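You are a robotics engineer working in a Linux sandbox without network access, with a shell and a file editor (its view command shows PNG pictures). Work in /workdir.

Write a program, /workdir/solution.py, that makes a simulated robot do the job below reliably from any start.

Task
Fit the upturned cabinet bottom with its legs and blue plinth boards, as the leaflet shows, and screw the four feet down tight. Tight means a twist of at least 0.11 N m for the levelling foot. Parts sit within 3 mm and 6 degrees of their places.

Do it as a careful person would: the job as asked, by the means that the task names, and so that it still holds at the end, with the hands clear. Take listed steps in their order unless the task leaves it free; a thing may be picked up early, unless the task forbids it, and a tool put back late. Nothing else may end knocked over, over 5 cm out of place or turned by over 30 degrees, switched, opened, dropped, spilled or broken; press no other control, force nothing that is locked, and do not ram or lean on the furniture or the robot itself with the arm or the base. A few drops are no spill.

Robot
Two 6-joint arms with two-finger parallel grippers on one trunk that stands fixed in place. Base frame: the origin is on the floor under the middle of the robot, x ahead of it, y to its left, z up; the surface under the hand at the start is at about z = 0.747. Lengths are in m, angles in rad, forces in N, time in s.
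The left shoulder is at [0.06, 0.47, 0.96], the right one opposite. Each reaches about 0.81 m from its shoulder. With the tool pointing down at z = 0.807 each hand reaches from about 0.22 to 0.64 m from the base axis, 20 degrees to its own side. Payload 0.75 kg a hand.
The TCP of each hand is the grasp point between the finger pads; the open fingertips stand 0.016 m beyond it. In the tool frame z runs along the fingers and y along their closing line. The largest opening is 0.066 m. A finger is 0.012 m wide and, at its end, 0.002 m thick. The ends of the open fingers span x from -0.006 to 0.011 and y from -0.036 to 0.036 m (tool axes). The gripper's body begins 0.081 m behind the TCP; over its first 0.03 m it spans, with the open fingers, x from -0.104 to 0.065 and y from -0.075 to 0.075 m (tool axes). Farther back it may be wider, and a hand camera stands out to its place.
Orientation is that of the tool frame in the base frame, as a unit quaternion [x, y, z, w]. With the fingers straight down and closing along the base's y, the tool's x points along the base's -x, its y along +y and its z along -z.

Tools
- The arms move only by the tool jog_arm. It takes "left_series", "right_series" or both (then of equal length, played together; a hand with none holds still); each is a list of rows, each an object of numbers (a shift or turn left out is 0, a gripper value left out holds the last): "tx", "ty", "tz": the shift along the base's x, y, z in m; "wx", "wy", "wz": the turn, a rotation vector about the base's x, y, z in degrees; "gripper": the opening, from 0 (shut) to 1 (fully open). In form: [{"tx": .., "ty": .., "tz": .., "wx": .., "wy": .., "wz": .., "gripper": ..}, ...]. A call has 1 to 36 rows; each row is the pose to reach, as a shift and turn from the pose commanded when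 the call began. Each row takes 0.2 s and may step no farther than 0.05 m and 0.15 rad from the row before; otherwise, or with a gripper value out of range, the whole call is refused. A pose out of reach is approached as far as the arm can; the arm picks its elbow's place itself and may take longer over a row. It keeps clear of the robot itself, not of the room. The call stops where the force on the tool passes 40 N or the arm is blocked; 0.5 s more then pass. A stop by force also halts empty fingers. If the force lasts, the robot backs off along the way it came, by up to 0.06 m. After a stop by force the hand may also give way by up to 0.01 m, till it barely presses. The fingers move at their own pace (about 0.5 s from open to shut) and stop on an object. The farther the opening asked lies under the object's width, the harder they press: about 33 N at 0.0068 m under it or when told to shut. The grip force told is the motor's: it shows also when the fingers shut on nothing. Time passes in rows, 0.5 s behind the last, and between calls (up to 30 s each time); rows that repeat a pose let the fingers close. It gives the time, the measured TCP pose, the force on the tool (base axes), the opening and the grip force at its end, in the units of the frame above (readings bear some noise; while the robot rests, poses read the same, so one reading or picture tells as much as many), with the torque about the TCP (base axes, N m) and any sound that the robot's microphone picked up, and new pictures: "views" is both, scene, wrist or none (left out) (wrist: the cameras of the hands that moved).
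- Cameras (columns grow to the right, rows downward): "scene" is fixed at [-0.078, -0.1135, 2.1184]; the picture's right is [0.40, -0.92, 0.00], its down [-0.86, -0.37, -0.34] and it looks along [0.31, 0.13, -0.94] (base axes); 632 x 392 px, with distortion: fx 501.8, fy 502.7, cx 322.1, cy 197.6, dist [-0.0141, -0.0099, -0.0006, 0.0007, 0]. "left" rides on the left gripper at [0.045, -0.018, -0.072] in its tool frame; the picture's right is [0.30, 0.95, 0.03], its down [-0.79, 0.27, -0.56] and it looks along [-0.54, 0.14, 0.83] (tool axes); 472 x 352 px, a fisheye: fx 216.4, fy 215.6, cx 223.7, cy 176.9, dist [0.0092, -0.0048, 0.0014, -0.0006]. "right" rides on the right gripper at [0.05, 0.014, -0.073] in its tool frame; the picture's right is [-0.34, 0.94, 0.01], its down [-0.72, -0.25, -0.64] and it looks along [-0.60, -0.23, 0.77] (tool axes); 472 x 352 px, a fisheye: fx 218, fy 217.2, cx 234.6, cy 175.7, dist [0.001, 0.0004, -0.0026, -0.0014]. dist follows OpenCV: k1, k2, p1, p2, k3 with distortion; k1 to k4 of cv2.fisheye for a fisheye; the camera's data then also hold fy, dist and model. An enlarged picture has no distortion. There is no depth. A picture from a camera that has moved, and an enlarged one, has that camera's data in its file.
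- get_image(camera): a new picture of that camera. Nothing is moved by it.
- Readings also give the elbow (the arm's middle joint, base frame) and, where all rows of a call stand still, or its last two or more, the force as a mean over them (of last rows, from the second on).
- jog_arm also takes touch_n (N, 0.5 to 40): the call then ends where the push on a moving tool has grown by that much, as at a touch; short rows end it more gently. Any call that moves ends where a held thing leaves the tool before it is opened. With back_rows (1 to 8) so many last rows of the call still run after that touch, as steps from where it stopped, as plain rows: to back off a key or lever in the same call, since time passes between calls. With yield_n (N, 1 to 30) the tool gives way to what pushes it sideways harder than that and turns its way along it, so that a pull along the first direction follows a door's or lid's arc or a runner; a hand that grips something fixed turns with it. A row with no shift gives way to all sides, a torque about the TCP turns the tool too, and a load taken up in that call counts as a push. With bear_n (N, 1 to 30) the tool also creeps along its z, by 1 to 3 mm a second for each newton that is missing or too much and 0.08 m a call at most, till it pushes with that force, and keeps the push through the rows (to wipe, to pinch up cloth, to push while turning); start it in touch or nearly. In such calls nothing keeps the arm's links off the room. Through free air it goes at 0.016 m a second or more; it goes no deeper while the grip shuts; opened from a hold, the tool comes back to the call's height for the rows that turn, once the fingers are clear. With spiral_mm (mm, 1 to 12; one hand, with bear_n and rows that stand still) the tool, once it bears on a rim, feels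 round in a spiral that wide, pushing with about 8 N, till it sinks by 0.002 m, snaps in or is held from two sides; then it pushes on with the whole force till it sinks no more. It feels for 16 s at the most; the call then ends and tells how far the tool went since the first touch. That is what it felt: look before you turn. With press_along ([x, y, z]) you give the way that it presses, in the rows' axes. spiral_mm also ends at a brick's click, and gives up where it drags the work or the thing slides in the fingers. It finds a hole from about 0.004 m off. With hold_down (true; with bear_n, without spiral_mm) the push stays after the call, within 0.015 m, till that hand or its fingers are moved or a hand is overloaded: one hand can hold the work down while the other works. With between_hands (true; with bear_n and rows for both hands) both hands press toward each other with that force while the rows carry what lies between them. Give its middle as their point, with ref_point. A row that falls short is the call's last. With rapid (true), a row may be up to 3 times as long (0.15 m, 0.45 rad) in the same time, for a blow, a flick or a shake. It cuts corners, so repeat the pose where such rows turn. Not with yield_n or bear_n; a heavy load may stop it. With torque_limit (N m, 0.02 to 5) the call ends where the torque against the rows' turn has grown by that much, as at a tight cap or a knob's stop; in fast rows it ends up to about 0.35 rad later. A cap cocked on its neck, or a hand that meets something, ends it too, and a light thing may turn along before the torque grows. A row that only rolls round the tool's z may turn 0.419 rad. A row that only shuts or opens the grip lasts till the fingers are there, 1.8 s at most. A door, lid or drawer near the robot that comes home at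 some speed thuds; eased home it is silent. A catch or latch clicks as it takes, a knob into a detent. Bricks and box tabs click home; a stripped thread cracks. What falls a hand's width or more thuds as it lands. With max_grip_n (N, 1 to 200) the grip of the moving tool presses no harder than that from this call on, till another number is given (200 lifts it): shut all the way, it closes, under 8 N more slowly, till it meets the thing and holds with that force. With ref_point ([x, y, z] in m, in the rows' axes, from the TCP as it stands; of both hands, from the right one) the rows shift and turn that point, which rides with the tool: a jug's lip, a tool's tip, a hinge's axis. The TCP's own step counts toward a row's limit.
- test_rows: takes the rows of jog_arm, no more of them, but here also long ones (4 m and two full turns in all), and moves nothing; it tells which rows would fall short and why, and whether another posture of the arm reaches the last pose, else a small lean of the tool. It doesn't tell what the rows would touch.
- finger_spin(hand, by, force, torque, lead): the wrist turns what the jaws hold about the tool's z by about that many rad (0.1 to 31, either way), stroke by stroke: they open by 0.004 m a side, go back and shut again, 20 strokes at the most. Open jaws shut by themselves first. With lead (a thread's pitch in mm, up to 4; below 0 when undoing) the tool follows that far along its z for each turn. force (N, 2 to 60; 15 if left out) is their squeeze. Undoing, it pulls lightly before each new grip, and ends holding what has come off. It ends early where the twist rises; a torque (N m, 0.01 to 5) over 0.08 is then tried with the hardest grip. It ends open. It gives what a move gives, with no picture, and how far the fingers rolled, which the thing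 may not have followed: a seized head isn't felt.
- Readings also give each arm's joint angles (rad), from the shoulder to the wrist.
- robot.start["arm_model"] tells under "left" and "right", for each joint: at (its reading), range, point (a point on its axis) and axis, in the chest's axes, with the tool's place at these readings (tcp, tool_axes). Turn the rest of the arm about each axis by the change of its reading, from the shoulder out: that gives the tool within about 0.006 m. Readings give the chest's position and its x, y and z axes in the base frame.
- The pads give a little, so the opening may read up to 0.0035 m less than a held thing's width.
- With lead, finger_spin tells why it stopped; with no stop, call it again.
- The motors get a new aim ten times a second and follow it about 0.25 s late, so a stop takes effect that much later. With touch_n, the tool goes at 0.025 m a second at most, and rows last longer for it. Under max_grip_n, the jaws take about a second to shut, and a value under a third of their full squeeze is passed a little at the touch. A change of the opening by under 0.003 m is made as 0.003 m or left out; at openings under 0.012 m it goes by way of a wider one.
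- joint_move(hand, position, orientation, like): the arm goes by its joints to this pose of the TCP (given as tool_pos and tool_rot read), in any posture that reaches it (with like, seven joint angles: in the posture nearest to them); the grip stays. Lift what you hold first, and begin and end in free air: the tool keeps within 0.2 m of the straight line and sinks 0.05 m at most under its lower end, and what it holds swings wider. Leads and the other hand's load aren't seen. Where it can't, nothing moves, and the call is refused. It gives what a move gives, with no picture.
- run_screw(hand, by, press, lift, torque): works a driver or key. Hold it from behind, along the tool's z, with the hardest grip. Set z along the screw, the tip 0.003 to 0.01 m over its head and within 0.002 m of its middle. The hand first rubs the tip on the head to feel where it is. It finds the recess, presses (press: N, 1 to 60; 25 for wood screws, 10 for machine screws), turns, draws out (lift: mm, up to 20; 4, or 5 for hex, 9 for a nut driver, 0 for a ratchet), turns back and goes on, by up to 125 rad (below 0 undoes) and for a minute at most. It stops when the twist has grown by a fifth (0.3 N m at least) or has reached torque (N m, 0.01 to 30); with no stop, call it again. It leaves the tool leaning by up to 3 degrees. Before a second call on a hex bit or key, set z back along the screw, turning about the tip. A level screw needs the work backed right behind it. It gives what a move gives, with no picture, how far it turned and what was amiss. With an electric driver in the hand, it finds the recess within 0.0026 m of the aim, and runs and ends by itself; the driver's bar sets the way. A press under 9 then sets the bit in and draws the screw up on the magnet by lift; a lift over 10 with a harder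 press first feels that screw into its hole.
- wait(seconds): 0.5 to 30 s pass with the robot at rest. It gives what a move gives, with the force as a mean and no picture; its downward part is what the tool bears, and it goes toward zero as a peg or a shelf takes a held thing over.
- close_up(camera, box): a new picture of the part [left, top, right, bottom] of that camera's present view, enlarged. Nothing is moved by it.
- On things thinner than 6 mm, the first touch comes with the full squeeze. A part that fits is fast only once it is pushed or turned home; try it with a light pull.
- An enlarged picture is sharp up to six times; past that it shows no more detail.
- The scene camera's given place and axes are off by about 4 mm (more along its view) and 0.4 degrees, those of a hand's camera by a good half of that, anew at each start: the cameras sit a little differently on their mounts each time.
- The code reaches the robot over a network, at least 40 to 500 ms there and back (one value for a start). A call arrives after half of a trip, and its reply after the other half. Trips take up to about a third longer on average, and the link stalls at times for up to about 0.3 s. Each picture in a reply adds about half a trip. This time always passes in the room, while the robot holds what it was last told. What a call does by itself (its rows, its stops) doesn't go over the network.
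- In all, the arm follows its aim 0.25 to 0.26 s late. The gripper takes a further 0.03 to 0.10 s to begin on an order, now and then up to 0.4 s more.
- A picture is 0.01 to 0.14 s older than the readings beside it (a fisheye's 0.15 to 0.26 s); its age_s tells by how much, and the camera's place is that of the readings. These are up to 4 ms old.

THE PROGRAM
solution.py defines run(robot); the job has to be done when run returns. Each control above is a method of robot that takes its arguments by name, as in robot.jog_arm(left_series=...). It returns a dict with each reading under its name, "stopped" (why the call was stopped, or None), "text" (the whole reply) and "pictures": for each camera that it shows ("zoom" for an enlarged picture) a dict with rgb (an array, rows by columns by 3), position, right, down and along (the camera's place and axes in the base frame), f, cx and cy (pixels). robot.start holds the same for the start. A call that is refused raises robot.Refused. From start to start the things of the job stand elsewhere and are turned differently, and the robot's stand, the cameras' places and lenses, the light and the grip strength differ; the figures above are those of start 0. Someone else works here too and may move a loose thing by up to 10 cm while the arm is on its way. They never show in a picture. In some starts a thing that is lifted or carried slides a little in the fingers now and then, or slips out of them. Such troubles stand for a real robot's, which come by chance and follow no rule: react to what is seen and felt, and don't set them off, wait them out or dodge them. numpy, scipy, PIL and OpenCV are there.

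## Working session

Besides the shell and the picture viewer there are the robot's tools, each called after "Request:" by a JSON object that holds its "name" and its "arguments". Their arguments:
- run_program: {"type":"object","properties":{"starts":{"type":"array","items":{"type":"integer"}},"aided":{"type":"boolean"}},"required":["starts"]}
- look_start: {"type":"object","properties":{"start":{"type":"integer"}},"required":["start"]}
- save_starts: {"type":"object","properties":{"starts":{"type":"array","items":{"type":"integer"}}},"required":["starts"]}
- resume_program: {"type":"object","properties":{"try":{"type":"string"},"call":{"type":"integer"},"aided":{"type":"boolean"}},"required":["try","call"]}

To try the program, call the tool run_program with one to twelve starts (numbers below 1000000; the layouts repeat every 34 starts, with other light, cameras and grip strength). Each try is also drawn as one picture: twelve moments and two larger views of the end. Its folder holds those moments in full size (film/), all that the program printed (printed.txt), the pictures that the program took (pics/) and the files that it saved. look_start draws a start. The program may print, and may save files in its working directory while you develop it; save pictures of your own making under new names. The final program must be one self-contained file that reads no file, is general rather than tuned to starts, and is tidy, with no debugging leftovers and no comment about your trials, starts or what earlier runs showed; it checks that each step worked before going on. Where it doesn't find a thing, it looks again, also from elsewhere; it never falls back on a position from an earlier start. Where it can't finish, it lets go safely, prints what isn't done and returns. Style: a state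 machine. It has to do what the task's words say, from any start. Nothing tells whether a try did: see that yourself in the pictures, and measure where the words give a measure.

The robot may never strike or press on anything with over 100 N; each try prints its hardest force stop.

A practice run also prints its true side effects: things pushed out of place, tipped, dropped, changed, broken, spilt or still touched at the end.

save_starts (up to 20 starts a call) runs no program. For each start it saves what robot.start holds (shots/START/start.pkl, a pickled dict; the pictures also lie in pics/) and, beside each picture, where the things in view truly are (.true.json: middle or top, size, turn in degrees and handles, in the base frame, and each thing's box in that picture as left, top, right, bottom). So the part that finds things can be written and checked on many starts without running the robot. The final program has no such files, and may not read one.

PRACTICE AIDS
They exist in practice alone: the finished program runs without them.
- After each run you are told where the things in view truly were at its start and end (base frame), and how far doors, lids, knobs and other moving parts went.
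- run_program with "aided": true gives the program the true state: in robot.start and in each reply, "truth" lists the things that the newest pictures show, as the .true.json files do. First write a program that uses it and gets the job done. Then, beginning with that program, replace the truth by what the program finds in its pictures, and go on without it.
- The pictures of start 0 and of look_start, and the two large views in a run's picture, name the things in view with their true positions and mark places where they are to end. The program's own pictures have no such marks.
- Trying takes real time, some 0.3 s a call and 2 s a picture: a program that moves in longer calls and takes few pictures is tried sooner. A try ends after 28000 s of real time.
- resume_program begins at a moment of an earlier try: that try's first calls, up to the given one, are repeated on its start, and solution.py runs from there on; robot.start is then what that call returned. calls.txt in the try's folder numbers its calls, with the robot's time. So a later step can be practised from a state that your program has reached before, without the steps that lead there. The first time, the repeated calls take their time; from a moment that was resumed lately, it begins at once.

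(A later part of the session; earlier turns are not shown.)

```bash
cd /workdir; cat src/d_kin.py src/e_arm.py
```

```text
# ---------------------------------------------------------------- the arms' kinematics

class Chain:
    """One arm. Its angles are heading, shoulder lift, elbow bend, forearm roll, wrist bend and spin."""

    SOFTNESS = np.array([3.2, 3.2, 2.4, 14, 9.5, 14]) * 1e-3

    def __init__(self, model, chest):
        points = np.array(model['point']) + chest
        self.shoulder = points[1]
        self.upper = norm(points[3] - points[1])
        self.fore = norm(points[5] - points[3])
        self.hand = norm(np.array(model['tcp']) + chest - points[5])
        self.reach = self.upper + self.fore - 7 * MM
        self.low = np.array([-2.6, 0.17, 0.0, -1.9, 0.3, -2.95])
        self.high = np.array([2.6, 2.6, 2.6, 1.9, 2.1, 2.95])

    def wrist(self, T):
        return T[..., :3, 3] - self.hand * T[..., :3, 2]

    def angles(self, T, spare=1e-6):
        """Inverse kinematics with the elbow up; a pose out of reach gets the arm all but stretched."""
        w = self.wrist(T) - self.shoulder
        a, b = self.upper, self.fore
        d = np.clip(norm(w), 0.05, a + b - spare)
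        head = heading(w)
        bend = np.arccos((d * d - a * a - b * b) / (2 * a * b))
        lift = np.arctan2(w[..., 2], norm(w[..., :2])) + np.arctan2(b * np.sin(bend), a + b * np.cos(bend))
        forearm = rot(head[..., None] * Z) @ rot((bend - lift)[..., None] * Y)
        M = np.swapaxes(forearm, -1, -2) @ T[..., :3, :3]
        pitch = np.arccos(np.clip(M[..., 0, 2], -1, 1))
        roll = np.arctan2(M[..., 1, 2], -M[..., 2, 2])
        spin = np.arctan2(M[..., 0, 1], -M[..., 0, 0])
        return np.stack([head, lift, bend, roll, pitch, spin], -1)

    def links(self, q):
        """The frames at the six joints, their axes, and the tool's pose."""
        q = np.asarray(q, float)
        frames, axes = [], []
        T = shift(self.shoulder)
        for i, (length, axis) in enumerate(((0, Z), (0, -Y), (self.upper, Y), (self.fore, X), (0, Y), (0, X))):
            T = T @ shift(length * X) @ turn(q[..., i, None] * axis)
            frames.append(T)
            axes.append(T[..., :3, :3] @ axis)
        return np.stack(frames, -3), np.stack(axes, -2), T @ shift(self.hand * X) @ turn(np.pi / 2 * Y)

    def tool(self, q):
        return self.links(q)[2]

    def sag(self, q):
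        """How far the arm's own weight pulls each joint from its command."""
        frames, axes, T = self.links(q)
        joints = frames[..., :3, 3]
        masses = ((0.8, 1, (joints[..., 1, :] + joints[..., 2, :]) / 2),
                  (0.6, 2, (joints[..., 2, :] + joints[..., 3, :]) / 2),
                  (0.9, 5, at(T, (-0.01, 0, -0.11))))
        torque = sum(mass * (np.arange(6) <= last) * (np.cross(p[..., None, :] - joints, -9.8 * Z) * axes).sum(-1)
                     for mass, last, p in masses)
        return torque * self.SOFTNESS

    def levers(self, T, point):
        """How a point of the tool moves with each joint."""
        frames, axes, T = self.links(self.angles(T))
        return np.cross(axes, at(T, point) - frames[:, :3, 3])

    def slack(self, T):
        """How far, in metres of reach, a pose lies inside what the arm can do."""
        q = self.angles(T)
        limits = 0.2 * np.minimum(q - self.low, self.high - q)[..., [0, 1, 3, 4, 5]].min(-1)
        wrist = self.wrist(T)
        distance, off_trunk = norm(wrist - self.shoulder), norm(wrist * [1, 0.5, 0]) - 0.17
        return np.min([self.reach - distance, distance - 0.2, off_trunk, limits], 0)


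def slide(distance):
    """The covariance of a thing that has slid about so far on level ground."""
    return distance ** 2 * covariance([1, 1, 0.07], [0.27, 0.27, 3.3])


class Calibration:
    """Kalman filter for what lies between an arm's readings and the world that the cameras see.

    The state holds the joints' offsets, the pose of the stand, that of the camera on its
    bracket, and a remainder that only lasts while the arm stays where it is."""

    LASTING = np.r_[0.025, 0.015, 0.015, 0.045, 0.045, 0.04, [7 * MM] * 3, [0.007] * 3, [3 * MM] * 3, [0.004] * 3]
    PASSING = np.array([1.5, 1.5, 2.0, 4.0, 4.0, 5.0]) * 1e-3
    PIVOT = np.array([0.45, 0.1, 0.78])

    def __init__(self, chain, mount):
        self.chain, self.mount, self.prior = chain, mount, np.r_[self.LASTING, self.PASSING]
        self.reset()

    def remount(self, mount):
        self.mount, self.prior[12:15] = mount, 0.4 * MM
        self.reset()

    def reset(self):
        self.state = np.zeros(24)
        self.spread = np.diag(self.prior ** 2)

    def tool(self, reading, state=None):
        x = self.state if state is None else state
        q = self.chain.angles(reading)
        T = self.chain.tool(q + x[..., :6] + x[..., 18:]) @ inv(self.chain.tool(q)) @ reading
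        return nudge(T, x[..., 6:12], self.PIVOT)

    def bracket(self, state=None):
        return nudge(self.mount, (self.state if state is None else state)[..., 12:18])

    def camera(self, reading, state=None):
        return self.tool(reading, state) @ self.bracket(state)

    def reading_for(self, T, rounds=4):
        reading = T
        for _ in range(rounds):
            reading = reading @ inv(self.tool(reading)) @ T
        return reading

    def moved(self, joint_change):
        keep = np.r_[np.ones(18), np.full(6, np.exp(-norm(joint_change) / 0.5 - 0.02))]
        self.state = self.state * keep
        self.spread = self.spread * np.outer(keep, keep)
        self.spread[18:, 18:] += np.diag(self.PASSING ** 2 * (1 - keep[18:] ** 2))

    def loosen(self, distance):
        """Allows for the kit having slid about so far on the table."""
        self.spread[6:12, 6:12] += slide(distance)

    def slope(self, reading, pivot):
        cameras = self.camera(reading, self.state + 1e-5 * np.eye(24))
        return gap(self.camera(reading), cameras, pivot).T / 1e-5

    def doubt(self, reading, pivot):
        """The covariance of where the camera sees a thing at the pivot."""
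        H = self.slope(reading, pivot)
        return H @ self.spread @ H.T

    def update(self, reading, camera, noise, pivot):
        """Takes in a measured pose of the camera; gives the surprise in standard deviations."""
        start = self.state
        for _ in range(3):
            H = self.slope(reading, pivot)
            expected = H @ self.spread @ H.T + noise
            gain = self.spread @ H.T @ np.linalg.inv(expected)
            surprise = gap(self.camera(reading), camera, pivot) + H @ (self.state - start)
            self.state = start + gain @ surprise
        self.spread = (np.eye(24) - gain @ H) @ self.spread
        self.spread = (self.spread + self.spread.T) / 2
        return np.linalg.solve(np.linalg.cholesky(expected), surprise)


# ---------------------------------------------------------------- one arm with its gripper and camera

FULL_OPEN = 0.066
STRAIGHT_ELBOW = 0.2
DOWN = np.diag([-1.0, 1.0, -1.0])
DEAD_BAND = np.array([4.5, 11.5, 7.0, 2.3, 1.0, 6.0]) * 1e-3

# The ends of a finger's straight edges in millimetres, in the tool's frame with y counted from the pad.
FINGER_EDGES = np.array([[(-1.53, 0, 15.01), (-27.18, 7.01, -56.71)], [(-1.5, 0, 15.62), (8.0, 0, 15.74)],
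                         [(8.55, 1.75, 15.41), (17.24, 20.81, -28.21)], [(1.08, 2.12, -5.17), (-17.66, 7.17, -57.69)],
                         [(2.76, 2.22, -5.39), (10.69, 6.05, -44.87)], [(-16.0, 7.07, -56.01), (3.0, 7.21, -56.02)]])


def finger_wires(width):
    rows = []
    for side in (-1, 1):
        for a, b in (FINGER_EDGES * MM + width / 2 * Y) * [1, side, 1]:
            points = a + np.outer(spaced(0.08, 0.92, min(0.14, 2.5 * MM / norm(b - a))), b - a)
            rows.append(rows_of(points, unit(b - a), -side * Y, -side * Y, 0))
    return Shape(edges=np.vstack(rows), faces=rows_of([(0.05, 0, -0.07)], Z, ANY))


def finger_section(z):
    """Lowest x, highest x and thickness of a finger at this place along the tool."""
    d = 16 * MM - z
    return -2 * MM - 0.35 * d, 9.5 * MM + 0.23 * d, min(2.2 * MM + 0.43 * d, 30 * MM)


def finger_solids(width):
    solids = Solids()
    ends = np.array([16, 10, 3, -5, -15, -27, -42, -60]) * MM
    for z1, z0 in zip(ends, ends[1:]):
        x0, x1, thick = finger_section(z0)
        for side in (-1, 1):
            solids += Solids.box((x0, side * (width / 2 + (16 * MM - z1) / 11), z0),
                                 (x1, side * (width / 2 + thick), z1 + MM))
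    for side in (-1, 1):
        solids += Solids.box((-15 * MM, side * (width / 2 + 2 * MM), -81 * MM), (15 * MM, side * 75 * MM, -57 * MM))
    return solids


class Arm:
    """Moves one hand to poses given in the world that the cameras see."""

    def __init__(self, robot, side):
        self.robot, self.side, self.other = robot, side, None
        start = robot.start
        self.chain = Chain(start['arm_model'][side], np.array(start['chest position']))
        self.play, self.held = np.zeros(6), None
        self.reading = self._read(start)
        self.told_mount = inv(self.reading) @ View(start['pictures'][side]).T
        self.calibration = Calibration(self.chain, self.told_mount)
        self._absorb(start)
        self._anchor()
        self.first_posture = self.posture
        self.lens = self._view(start['pictures'][side])

    def _read(self, reply):
        return pose(Rotation.from_quat(reply[self.side + '_tool_rot']).as_matrix(), reply[self.side + '_tool_pos'])

    def _absorb(self, reply):
        before, self.reading = self.reading, self._read(reply)
        self.calibration.moved(self.chain.angles(self.reading) - self.chain.angles(before))
        self.clock, self.width = reply['clock'], reply[self.side + '_gripper_width']
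        self.force = np.array(reply[self.side + '_force'])
        self.posture = [float(angle) for angle in reply[self.side + '_joint angles']]

    @property
    def T(self):
        return self.calibration.tool(self.reading)

    @property
    def camera(self):
        return self.calibration.camera(self.reading)

    def slack(self, T):
        return self.chain.slack(self.calibration.reading_for(T))

    def _command(self, q, play):
        return self.chain.tool(q + play - self.chain.sag(q))

    def _anchor(self):
        """Takes the place where the arm has come to rest as the one that it was sent to."""
        self.command, self.load = self._command(self.chain.angles(self.reading), self.play), 0.0

    def jog(self, steps, width=None, **options):
        """Plays rows given as steps from the present command, and keeps track of that command."""
        rows = [dict(zip(('tx', 'ty', 'tz', 'wx', 'wy', 'wz'), map(float, np.r_[s[:3], s[3:] / DEG]))) for s in steps]
        if width is not None:
            rows[0]['gripper'] = float(np.clip(width / FULL_OPEN, 0, 1))
        reply = self.robot.jog_arm(**{self.side + '_series': rows}, **options)
        self._absorb(reply)
        self.command = nudge(self.command, np.asarray(steps[-1], float))
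        if reply['stopped']:
            self.other._absorb(reply)
            for arm in (self, self.other):
                arm.play = arm.play / 2
                arm._anchor()
        return reply

    def follow(self, joints, width=None, free=True, **options):
        """Moves through these joint readings, making up for the joints' friction and sag."""
        plays, self.load = [self.play], 0.0
        for change in np.diff(np.r_[[self.chain.angles(self.reading)], joints], axis=0):
            plays.append(np.clip(plays[-1] + 8 * change, -DEAD_BAND, DEAD_BAND))
        path = [self.command]
        for command in self._command(joints, np.array(plays[1:])):
            last, step = path[-1], gap(path[-1], command)
            n = int(np.ceil(max(norm(step[:3]) / 0.048, norm(step[3:]) / 0.145, 0.1)))
            path += [nudge(last, step * i / n) for i in range(1, n + 1)]
        for i in range(1, len(path), 36):
            reply = self.jog(gap(self.command, np.array(path[i:i + 36])), width, **options)
            if reply['stopped']:
                return reply
        self.play = plays[-1]
        if free and abs(self.force[2]) < 9:
            error = gap(self.chain.tool(joints[-1]), self.reading)
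            self.command = nudge(self.command, (0.7 if norm(error[:3]) < 4 * MM else 0.9) * error)
        return reply

    def joints(self, T, spare=4.5 * MM):
        return self.chain.angles(self.calibration.reading_for(T), spare)

    def unlock(self):
        """Brings an elbow or wrist that has passed its straight position back to the posture of the start."""
        if self.posture[3] < STRAIGHT_ELBOW + 0.02 or abs(self.posture[4]) > 2.3 or self.posture[5] < 0:
            T = self.chain.tool(self.chain.angles(shift(0.04 * Z) @ self.reading, 0.025))
            self._absorb(self.robot.joint_move(
                hand=self.side, position=T[:3, 3].tolist(), like=self.first_posture[:6] + [0.0],
                orientation=Rotation.from_matrix(T[:3, :3]).as_quat().tolist()))
            self._anchor()

    def straight(self, T, pace, start=None):
        """The joint readings along a straight line to a pose, at so much a row."""
        here = self.T if start is None else start
        step = gap(here, T)
        n = int(np.ceil(max(norm(step[:3]) / pace, norm(step[3:]) / min(0.12, 8 * pace), 0.1)))
        return self.joints(nudge(here, np.outer(np.arange(1, n + 1) / n, step)))

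    def swing(self, T, riders, level, width=None):
        """Goes to a pose by the joints, keeping these points of the tool over a level on the way."""
        def raised(poses):
            return shift(np.maximum(level - apply(poses, riders)[..., 2].min(-1), 0)[..., None] * Z) @ poses
        self.unlock()
        here = self.T
        a, b = self.joints(raised(here)), self.joints(raised(T))
        n = int(abs(b - a) @ [17, 17, 12, 6, 6, 7] / 1.3) + 1
        across = self.calibration.tool(self.chain.tool(a + np.outer(np.arange(1, n + 1) / n, b - a)))
        return self.follow(np.r_[self.straight(raised(here), 0.02), self.joints(raised(across), 0.012),
                                 self.straight(T, 0.02, raised(T))], width)

    def vantage(self, target, distance, yaw):
        """A pose from which the camera has the target in the part of its picture that the fingers leave free."""
        mount = self.calibration.mount
        outward = rot(heading(target - self.chain.shoulder) * Z) @ -Y
        R = rot(np.outer(np.arange(0, 61, 5) * DEG, outward)) @ rot(yaw * Z) @ DOWN
        poses = pose(R, target - R @ at(mount, distance * unit(np.array([0, -0.33, 1]))))
        return poses[np.minimum(self.slack(poses), 0.015).argmax()]

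    def line(self, T, pace=0.02, width=None, **options):
        return self.follow(self.straight(T, pace), width, **options)

    def poise(self, T, way=-Z, point=(0, 0, 0), within=1.5 * MM, tries=3):
        """Comes to a pose with every joint already turning as it will along the way beyond."""
        q = self.joints(T)
        onward = self.joints(shift(5 * MM * way) @ T) - q
        run_up = onward + np.where(onward < -2e-4, -1, 1) * (0.4 * DEAD_BAND + 0.003)
        for _ in range(tries):
            lead_in = self.straight(self.chain.tool(q - run_up) @ inv(self.chain.tool(q)) @ T, 0.015)[:-1]
            if self.follow(np.r_[lead_in, q - np.outer([1, 1, 0.6, 0.3, 0, 0], run_up)])['stopped']:
                break
            error = gap(self.T, T, at(self.T, point))
            if norm(np.cross(error[:3], way)) < within and abs(error[:3] @ way) < 3 * MM and norm(error[3:]) < 0.7 * DEG:
                break
            if self.force @ way < -12:
                break

    def descend(self, T, way):
        """Goes along the way to a pose, with a second go if it ends off it; tells whether it got there."""
        for _ in range(2):
            stopped = self.line(T, 0.008, free=False)['stopped']
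            short = gap(self.T, T)[:3] @ way
            if stopped or (short > 3 * MM and self.force @ way < -9):
                return False
            self._anchor()
            if abs(short) < 2.5 * MM:
                break
        return short < 5 * MM

    def push(self, T, point, force, step):
        """Goes down toward a pose, pressing harder where it is held up, up to this force.

        Each joint is led by what the force bends it, so that nothing is shoved sideways."""
        levers = self.chain.levers(T, point) @ -Z
        bend = levers * self.chain.SOFTNESS
        stiffness = 1 / (levers @ bend)
        left = (at(self.T, point) - at(T, point))[2]
        for _ in range(40):
            load = self.load
            if load >= force or left < 0:
                break
            stride = min(step, (force - load) / stiffness + MM, left + MM)
            q = self.joints(shift((left - stride / 2) * Z) @ T) + bend * (load + stiffness * stride / 2)
            if self.follow(np.array([q, q]), free=False)['stopped']:
                break
            before, left = left, (at(self.T, point) - at(T, point))[2]
            self.load = max(0.0, load + stiffness * (stride - before + left))

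    def wind(self, poses, point, force, **options):
        """Goes through these poses while bearing down on a point of the tool with this force."""
        bend = np.array([self.chain.levers(T, point) @ -Z for T in poses]) * self.chain.SOFTNESS
        return self.follow(self.joints(poses) + force * bend, free=False, **options)

    def relax(self):
        """Stops pressing, and stays where it is."""
        self.play, self.load = np.zeros(6), 0.0
        step = gap(self.command, self._command(self.chain.angles(self.reading), self.play))
        self.jog(np.outer([0.33, 0.67, 1], step))

    def grip(self, width, **options):
        return self.jog(np.zeros((2, 6)), width, **options)

    @property
    def carried(self):
        """The pose of the part in the hand; held is that pose as the camera sees it."""
        return self.camera @ self.held

    def tool_for(self, T):
        return T @ inv(self.held) @ inv(self.calibration.bracket())

    def _view(self, picture):
        view = View(picture)
        view.arm = self
        view.reading = self.reading = view.T @ inv(self.told_mount)
        view.shade(finger_solids(self.width).moved(inv(self.calibration.bracket())))
        view.T = self.camera
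        return view

    def look(self):
        self.lens = self._view(self.robot.get_image(camera=self.side)['pictures'][self.side])
        return self.lens

    def gauge(self):
        """Measures by the fingers how the camera truly sits on the hand; tells whether it saw them."""
        view = self.look()
        view.T, view.riders = self.told_mount, Solids()
        fit = search(finger_wires(self.width), pose(), [view], covariance(2.7 * MM, 0.005), tries=8000)
        if fit.score > 0.72:
            self.calibration.remount(inv(fit.T) @ self.told_mount)
        return fit.score > 0.72

    def zoom(self, points, margin=12):
        """An enlarged picture that holds these points."""
        self.lens.T = self.camera
        uv = np.clip(self.lens.project(points), 0, self.lens.size)
        half = np.clip((uv.max(0) - uv.min(0)).max() / 2 + margin, 60, 172)
        middle = np.clip((uv.max(0) + uv.min(0)) / 2, half, self.lens.size - half)
        box = [int(c) for c in np.r_[middle - half, middle + half]]
        return self._view(self.robot.close_up(camera=self.side, box=box)['pictures']['zoom'])
```

```bash
cd /workdir; cat src/f_plan.py src/h_kit.py
```

```text
# ---------------------------------------------------------------- room to move, grasps and regrasps

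FULL_TURN = np.arange(0, 360, 4) * DEG
PAD = np.array([3, 0, 7]) * MM


class Terrain:
    """A map of heights that tells how far points are from whatever stands on the table."""

    CELL = 1.5 * MM
    CORNER = np.array([0.05, -0.75])
    RADII = np.array([0, 1, 2, 3, 4, 6, 8, 11]) * CELL

    def __init__(self, solids, ground):
        self.height = np.full((620, 1100), ground, np.float32)
        for T, half, is_round in zip(solids.T, solids.half, solids.is_round):
            extent = abs(T[:2, :3]) @ half
            low, high = self._cells(T[:2, 3] - extent), self._cells(T[:2, 3] + extent) + 1
            window = self.height[low[0]:high[0], low[1]:high[1]]
            xy = (np.stack(np.indices(window.shape), -1) + low) * self.CELL + self.CORNER
            p, up = (xy - T[:2, 3]) @ T[:2, :3], np.where(abs(T[2, :3]) < 1e-6, 1e-6, T[2, :3])
            a, b = (-half - 0.3 * MM - p) / up, (half + 0.3 * MM - p) / up
            top = np.maximum(a, b).min(-1)
            hit = np.minimum(a, b).max(-1) < top
            if is_round and abs(up[2]) > 0.98:
                hit &= norm(p[..., :2]) < half[0] + MM
            np.maximum(window, np.where(hit, top + T[2, 3], 0), out=window, casting='unsafe')
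        sizes = np.rint(2 * self.RADII / self.CELL).astype(int) + 1
        self.grown = np.stack([cv2.dilate(self.height, cv2.getStructuringElement(cv2.MORPH_ELLIPSE, (n, n)))
                               for n in sizes], -1)

    def _cells(self, xy):
        return np.clip(np.rint((xy - self.CORNER) / self.CELL).astype(int), 0, np.array(self.height.shape) - 1)

    def heights(self, points):
        ij = self._cells(points[..., :2])
        return self.grown[ij[..., 0], ij[..., 1]]

    def clearance(self, points):
        above = points[..., 2:].astype(np.float32) - self.heights(points)
        beside = np.sqrt((np.maximum(above, 0) ** 2 + self.RADII.astype(np.float32) ** 2).min(-1))
        return np.where(above[..., 0] < 0, above[..., 0], beside)


def hand_points(width):
    """Points on the fingers and the gripper's body, and the room that each of them needs."""
    points = []
    for z in np.array([16, 10, 3, -5, -14, -24, -35, -47, -60, -75]) * MM:
        x0, x1, thick = finger_section(max(z, -60 * MM))
        points += [(x, side * (width / 2 + y), z) for x in (x0, (x0 + x1) / 2, x1)
                   for y in (0, thick) for side in (-1, 1)]
    for x0, x1, y, z0, z1 in np.array([(-35, 35, 75, -111, -81), (-104, -35, 35, -150, -81),
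                                       (35, 68, 33, -111, -59), (-38, 38, 38, -230, -150)]) * MM:
        xs, ys = (np.linspace(a, b, int((b - a) / 0.017) + 2) for a, b in ((x0, x1), (-y, y)))
        points += [(a, b, z1) for a in xs for b in ys]
        points += [(a, b, z0) for a in (x0, x1) for b in (-y, 0, y)]
    points = np.array(points)
    return points, np.interp(-points[:, 2], [-0.016, 0.03, 0.07], [1.0 * MM, 2.0 * MM, 5 * MM])


def way_in(T):
    """The steepest way down that lies in the plane of the finger pads."""
    return unit(T[2, 1] * T[:3, 1] - Z)


class Grasps:
    """The ways to hold one kind of part: the tool's poses in the part's frame, and their costs."""

    def __init__(self, kind, shape, k):
        d, pad = DIM, np.array([2, 0, 12]) * MM if kind == 'foot' else PAD
        if kind == 'socket':
            width, axes, spots = 2 * d['cup'], (X, Y), [((0, 0, 17.5), 0)]
        elif kind == 'leg':
            width, axes, spots = 2 * d['leg'], (X, Y), [((0, 0, 54), 0), ((0, 0, 38), 0.5), ((0, 0, 17), 0.8)]
        elif kind == 'foot':
            width, spots = 2 * d['foot_r'], [((0, 0, 6), 0)]
            axes = [rot(i * np.pi / 12 * Z) @ X for i in range(12)]
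        else:
            offsets = (0, 15, 30) if kind == 'short' else (0, 20, 40, 75, 105)
            width, axes = 2 * d['board'], (Y,)
            spots = [((s * x, 0, 53), (x / 45) ** 2) for x in offsets for s in ((-1, 1) if x else (1,))]
            spots += [((0, 0, 62), 2)]
        self.width = width * k * MM
        self.opening = min(self.width + 16 * MM, FULL_OPEN)
        poses, costs = [], []
        leans = np.arange(-180, 180, 7.5) if kind in ('socket', 'leg', 'foot') else np.arange(-60, 61, 7.5)
        for (spot, cost), axis, side, lean in itertools.product(spots, axes, (-1, 1), leans):
            R = np.c_[np.cross(side * axis, -Z), side * axis, -Z] @ rot(lean * DEG * Y)
            for shallow in range(1 + (abs(lean) > dict(socket=50, leg=25, foot=115).get(kind, 180))):
                poses.append(pose(R, np.array(spot) * k * MM - R @ (pad + shallow * 4.5 * MM * Z)))
                costs.append(cost + shallow)
        poses = np.array(poses)
        clear = shape.solids.distance(apply(poses, hand_points(self.width + 3 * MM)[0])).min(1) > 0.5 * MM
        self.poses, self.costs = poses[clear], np.array(costs)[clear]


def pose_costs(arm, tools, terrain, opening, rise=0.05, squeeze=0.0):
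    """How awkward it is for an arm to bring its open hand to each of these poses from so far above.

    The squeeze is how much of its margin of room the hand may give up."""
    shape, tools = tools.shape[:-2], tools.reshape(-1, 4, 4)
    costs = np.full(len(tools), np.inf)
    lean = np.arccos(np.clip(-tools[:, 2, 2], -1, 1))
    index = np.flatnonzero((lean < 62 * DEG) & (abs(tools[:, 2, 1]) < 0.8)
                           & (norm(arm.chain.wrist(tools) - arm.chain.shoulder) < arm.chain.reach + 0.03))
    if not len(index):
        return costs.reshape(shape)
    readings = arm.calibration.reading_for(tools[index], rounds=1)
    slack = np.minimum(arm.chain.slack(readings), arm.chain.slack(shift(rise * Z) @ readings) + 2 * MM)
    spin = arm.chain.angles(readings)[:, 5]
    index, spin, slack = index[slack > 0], spin[slack > 0], slack[slack > 0]
    points, needs = hand_points(opening)
    room = in_batches(lambda some: (terrain.clearance(apply(some, points)) - needs).min(1), tools[index], 1000)
    wants = np.maximum(1 - np.array([room / (4 * MM), slack / 0.015, slack / 0.04]), 0)
    costs[index] = np.where(room < -squeeze, np.inf,
                            (lean[index] / (30 * DEG)) ** 2 + 0.03 * spin ** 2 + [2, 1.5, 0.9] @ wants ** 2)
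    return costs.reshape(shape)


class Move:
    """One arm takes a part with this grasp and puts it at the goal; final tells a place from a stop on the way.

    A grasp with a skew doesn't meet the part's faces squarely, so the part may turn in it.
    The drift is how far beside its aim the arm has been seen to land the part."""

    def __init__(self, cost, arm, grasp, opening, goal, final, skew=0.0):
        self.cost, self.arm, self.grasp, self.opening = cost, arm, grasp, opening
        self.goal, self.final, self.skew, self.drift = goal, final, skew, np.zeros(3)


def cost_table(arms, grasps, poses, terrain, opening, **options):
    """A row of costs for each pose of a part, with a column for each arm and grasp."""
    def rows(some):
        tools = some[:, None] @ grasps.poses
        return np.hstack([pose_costs(arm, tools, terrain, opening, **options) + grasps.costs / 2 for arm in arms])
    return in_batches(rows, poses, 30)


def onward_costs(ends, between, tolls):
    """For each stop, arm and grasp: the cost of getting a part to a goal once it is put down so.

    ends and between are the cost tables of the goals and of the stops."""
    remaining = np.full(len(between), np.inf)
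    for _ in range(4):
        by_grasp = np.r_[ends, between + remaining[:, None]].min(0)
        remaining = (between + by_grasp).min(1) + tolls
    return between + remaining[:, None]


def sweep(T, axis, angles):
    """The poses that T passes in turning clockwise about the upright line through a point."""
    return nudge(T, np.outer(angles, np.r_[0, 0, 0, -Z]), axis)


def run_lengths(good):
    """For each place round a circle: how many good places follow one another from there on."""
    return np.cumprod([np.roll(good, -i, 0) for i in range(len(good))], 0).sum(0)


def stroke_lengths(arm, tools, terrain, opening):
    """For each pose of a sweep: through how many of the poses the hand can turn on from there."""
    return run_lengths(np.isfinite(pose_costs(arm, tools, terrain, opening, 0.035)) & (arm.slack(tools) > 4 * MM))


def plan_stroke(arms, grasps, T, seat, terrain):
    """The grasp from which a foot that stands in its leg can be turned farthest."""
    moves, seat = [], pose(rot(heading(T[:3, 0]) * Z), seat[:3, 3])
    for arm, grasp in itertools.product(arms, grasps.poses[(grasps.poses[:, 0, 1] > 0.999) & (grasps.poses[:, 2, 2] < -0.5)]):
        tools = sweep(seat @ grasp, seat[:3, 3], FULL_TURN)
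        lengths = stroke_lengths(arm, tools, terrain, grasps.opening)
        cost = (1 + (np.arccos(min(1, -grasp[2, 2])) / (40 * DEG)) ** 2) / lengths.max() if lengths.max() > 5 else np.inf
        moves.append(Move(cost, arm, inv(pose(T[:3, :3], seat[:3, 3])) @ tools[lengths.argmax()],
                          grasps.opening, seat, True))
    return min(moves, key=lambda move: move.cost)


def resting_places(kind, shape, P, k, terrain, tilt):
    """Free places where a part can be put down with this tilt, and the cost of using each."""
    def spread_out(places, turns=12):
        spins = turn(np.outer(np.arange(turns) * 2 * np.pi / turns, Z))
        return (P @ shift(np.array(places) * k * MM)[:, None] @ spins).reshape(-1, 4, 4)
    places = list(itertools.product(range(-360, 361, 16), (-116, -60, -20, 0, 20, 60, 110, 145, 176), (0, MAT_Z)))
    grounds = spread_out(places + TRAY_LANDS * (kind == 'foot' and tilt > 0))
    R, points = rot(tilt * DEG * X), thin(shape.points, 120)
    turned = shape.points @ R.T
    low = turned[:, 2].min()
    sole = thin(shape.points[turned[:, 2] < low + 2.5 * MM], 16)
    poses = grounds @ pose(R, -R @ sole.mean(0) * [1, 1, 0] - low * Z)
    ground, body = grounds[:, 2, 3:], apply(poses, points)
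    free = (terrain.heights(body)[..., 4] < np.maximum(body[..., 2] - 4 * MM, ground + MM)).all(1)
    borne = (terrain.heights(apply(poses, 1.3 * sole - 0.3 * sole.mean(0)))[..., 0] > ground - MM).all(1)
    poses = poses[free & borne]
    costs = np.full(len(poses), 4.0 if tilt else 3.0 + 3 * (kind in NESTS))
    if kind in NESTS and not tilt:
        nests = spread_out(NESTS[kind], 2 if kind == 'socket' else 8)
        nests = nests[(terrain.heights(apply(nests, points))[..., 4] < nests[:, 2, 3:] + 3 * MM).all(1)]
        poses, costs = np.r_[poses, nests], np.r_[costs, np.full(len(nests), 3.0)]
    order = np.argsort(norm(poses[:, :2, 3] - [0.33, 0]) + np.random.default_rng(0).uniform(0, 0.25, len(poses)) + 0.05 * costs)
    return poses[order[:160]], costs[order[:160]]


# ---------------------------------------------------------------- what is known of the work

class Part:
    """A loose part: its pose, the evidence on which it was found, and whether that was from near by."""

    def __init__(self, kind, T, evidence, inspected):
        self.kind, self.T, self.evidence, self.inspected = kind, T, evidence, inspected


class Slot:
    """Where a part belongs: its pose on the panel, how many turns of it fit, how deep it goes in,
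    and the points of the part that enter first."""

    def __init__(self, name, kind, place, yaw, turns, depth, *leads):
        self.name, self.kind, self.turns = name, kind, turns
        self.place, self.yaw, self.depth, self.leads = np.array(place, float), yaw, depth, np.array(leads, float)
        self.rise = 85 if kind in ('long', 'short') else depth + 25
        self.done = False
        self.moves = self.tries = self.jams = self.twists = self.turned = 0


def list_slots():
    """The leaflet's steps in their order, each with its far row first."""
    d = DIM
    sides, rows = ((1, 'left'), (-1, 'right')), ((-1, 'far'), (1, 'near'))
    corners = [(f'{row} {side}', i * d['leg_x'], j * d['leg_y']) for j, row in rows for i, side in sides]
    leg_top = d['floor_z'] + d['leg_z']
    collars = [(i * d['leg_x'], d['collar_y'], d['collar_low']) for i, _ in sides]
    tongues = [(i * d['short_x'], 0, 0) for i, _ in sides]
    return ([Slot(n + ' socket', 'socket', (x, y, 0), 0, 2, d['dowel_z'], -d['dowel_z'] * Z) for n, x, y in corners]
            + [Slot(n + ' leg', 'leg', (x, y, d['floor_z']), 0, 4, d['cup_z'] - d['floor_z'], 0 * Z) for n, x, y in corners]
            + [Slot(n + ' long board', 'long', (0, j * (d['leg_y'] + d['collar_y']), 0), np.pi * (j > 0), 1,
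                    leg_top - d['collar_low'], *collars) for j, n in rows]
            + [Slot(n + ' short board', 'short', (i * d['groove_x'], 0, 0), np.pi / 2, 2, d['board_z'], *tongues)
               for i, n in sides]
            + [Slot(n + ' foot', 'foot', (x, y, leg_top), 0, 24, d['stem_z'], -d['stem_z'] * Z) for n, x, y in corners])


class Kit:
    """The panel's pose P, the kit's scale k, the slots and the loose parts.

    Letdowns note where a part was not found or could not be taken, and with which pose of the hand.
    Bumps are places where a part that was to be put down met something."""

    def __init__(self):
        self.models = build_shapes(DIM)
        self.slots, self.obstacles = list_slots(), Solids()
        self.loose, self.letdowns, self.bumps = [], [], []
        self.settle(pose(), 0.96)

    def settle(self, P, k):
        self.P, self.k = P, k
        self.shapes = {kind: shape.scaled(k * MM) for kind, shape in self.models.items()}
        self.fittings = kit_fittings().scaled(k * MM).moved(P)
        self._templates, self._grasps = {}, {}

    def template(self, kind):
        if kind not in self._templates:
            self._templates[kind] = Template(self.shapes[kind])
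        return self._templates[kind]

    def grasps(self, kind):
        if kind not in self._grasps:
            self._grasps[kind] = Grasps(kind, self.shapes[kind], self.k)
        return self._grasps[kind]

    def point(self, x, y, z=0):
        return at(self.P, np.array([x, y, z]) * self.k * MM)

    def middle(self, part):
        return at(part.T, self.shapes[part.kind].middle)

    def homes(self, slot):
        """The poses in which a part is right in this slot."""
        yaws = slot.yaw + np.arange(slot.turns) * 2 * np.pi / slot.turns
        return self.P @ pose(rot(np.outer(yaws, Z)), slot.place * self.k * MM)

    def misfit(self, slot, T):
        """The step from the nearest right pose in a slot to this one."""
        homes = self.homes(slot)
        steps = gap(homes, T, at(homes, self.shapes[slot.kind].middle))
        return steps[norm(steps[:, 3:]).argmin()]

    def started(self, slot, part):
        """Whether a loose part stands in this slot, all the way or not."""
        step = self.misfit(slot, part.T)
        sway, mouth = np.array([13, slot.depth + 4] if slot.turned else [7, slot.depth - 2]) * self.k * MM
        return part.kind == slot.kind and norm(step[:2]) < sway and step[2] < mouth and norm(step[3:]) < 14 * DEG

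    def slot_of(self, part):
        return next((slot for slot in self.slots if not slot.done and self.started(slot, part)), None)

    def on_panel(self, part):
        return (abs(at(inv(self.P), self.middle(part))[:2]) < self.shapes['panel'].solids.half[0, :2]).all()

    def mate(self, point):
        """The slot of the fitted part that is nearest to a point, if one is near."""
        near = [(self.shapes[s.kind].solids.moved(self.homes(s)[0]).distance(point), s) for s in self.slots if s.done]
        return min(near + [(0.02, None)], key=lambda pair: pair[0])[1]

    def work(self, but=None, edged=('socket', 'leg', 'long', 'short')):
        """The panel with all that is fitted, as one shape that has the edges of these kinds only."""
        work = self.shapes['panel']
        for slot in self.slots:
            if slot.done and slot is not but:
                shape = self.shapes[slot.kind].moved(inv(self.P) @ self.homes(slot)[0])
                work += shape if slot.kind in edged else Shape(shape.solids)
        return work

    def loose_solids(self, but=None):
        return sum((self.shapes[p.kind].solids.moved(p.T) for p in self.loose if p is not but), Solids())

    def fixtures(self):
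        """What stands on the kit board and isn't loose."""
        return self.fittings + self.work().solids.moved(self.P)

    def solids(self, but=None):
        return KIT_BOARD.scaled(self.k * MM).moved(self.P) + self.fixtures() + self.obstacles + self.loose_solids(but)

    def terrain(self, but=None):
        return Terrain(self.solids(but), self.point(0, 0, TABLE_Z)[2])

    def ground(self, points, panel=False):
        """The level of the table, the kit board or, if asked for, the panel under points given in the panel's frame."""
        x, y, _ = np.moveaxis(points, -1, 0) / (self.k * MM)
        level = np.where((abs(x) < 375) & (abs(y - 25) < 160), MAT_Z, TABLE_Z) * MM
        return np.where(panel & (abs(x) < DIM['panel_x']) & (abs(y) < DIM['panel_y']), 0, level)

    def missing(self):
        """How many parts of each kind are needed but not found."""
        counts = {kind: 0 for kind in Scout.WORTH}
        for slot in self.slots:
            counts[slot.kind] += not slot.done
        for part in self.loose:
            counts[part.kind] -= 1
        return counts

    def mistrust(self, kind, poses):
        """What speaks against a part at these poses: letdowns there, or the table's edge, which looks like one."""
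        middles = at(poses, self.shapes[kind].middle)
        return (2.0 * (apply(inv(self.P), middles)[:, 1] > 0.183)
                + sum(norm(middles - spot) < 0.02 for which, spot, _ in self.letdowns if which == kind))

    def shunning(self, tools):
        """Added costs for poses of the hand that are like one that has failed."""
        steps = [gap(tool, tools) for _, _, tool in self.letdowns]
        return sum(3.0 * ((norm(s[:, :3]) < 0.015) & (norm(s[:, 3:]) < 0.4)) for s in steps) + np.zeros(len(tools))
```

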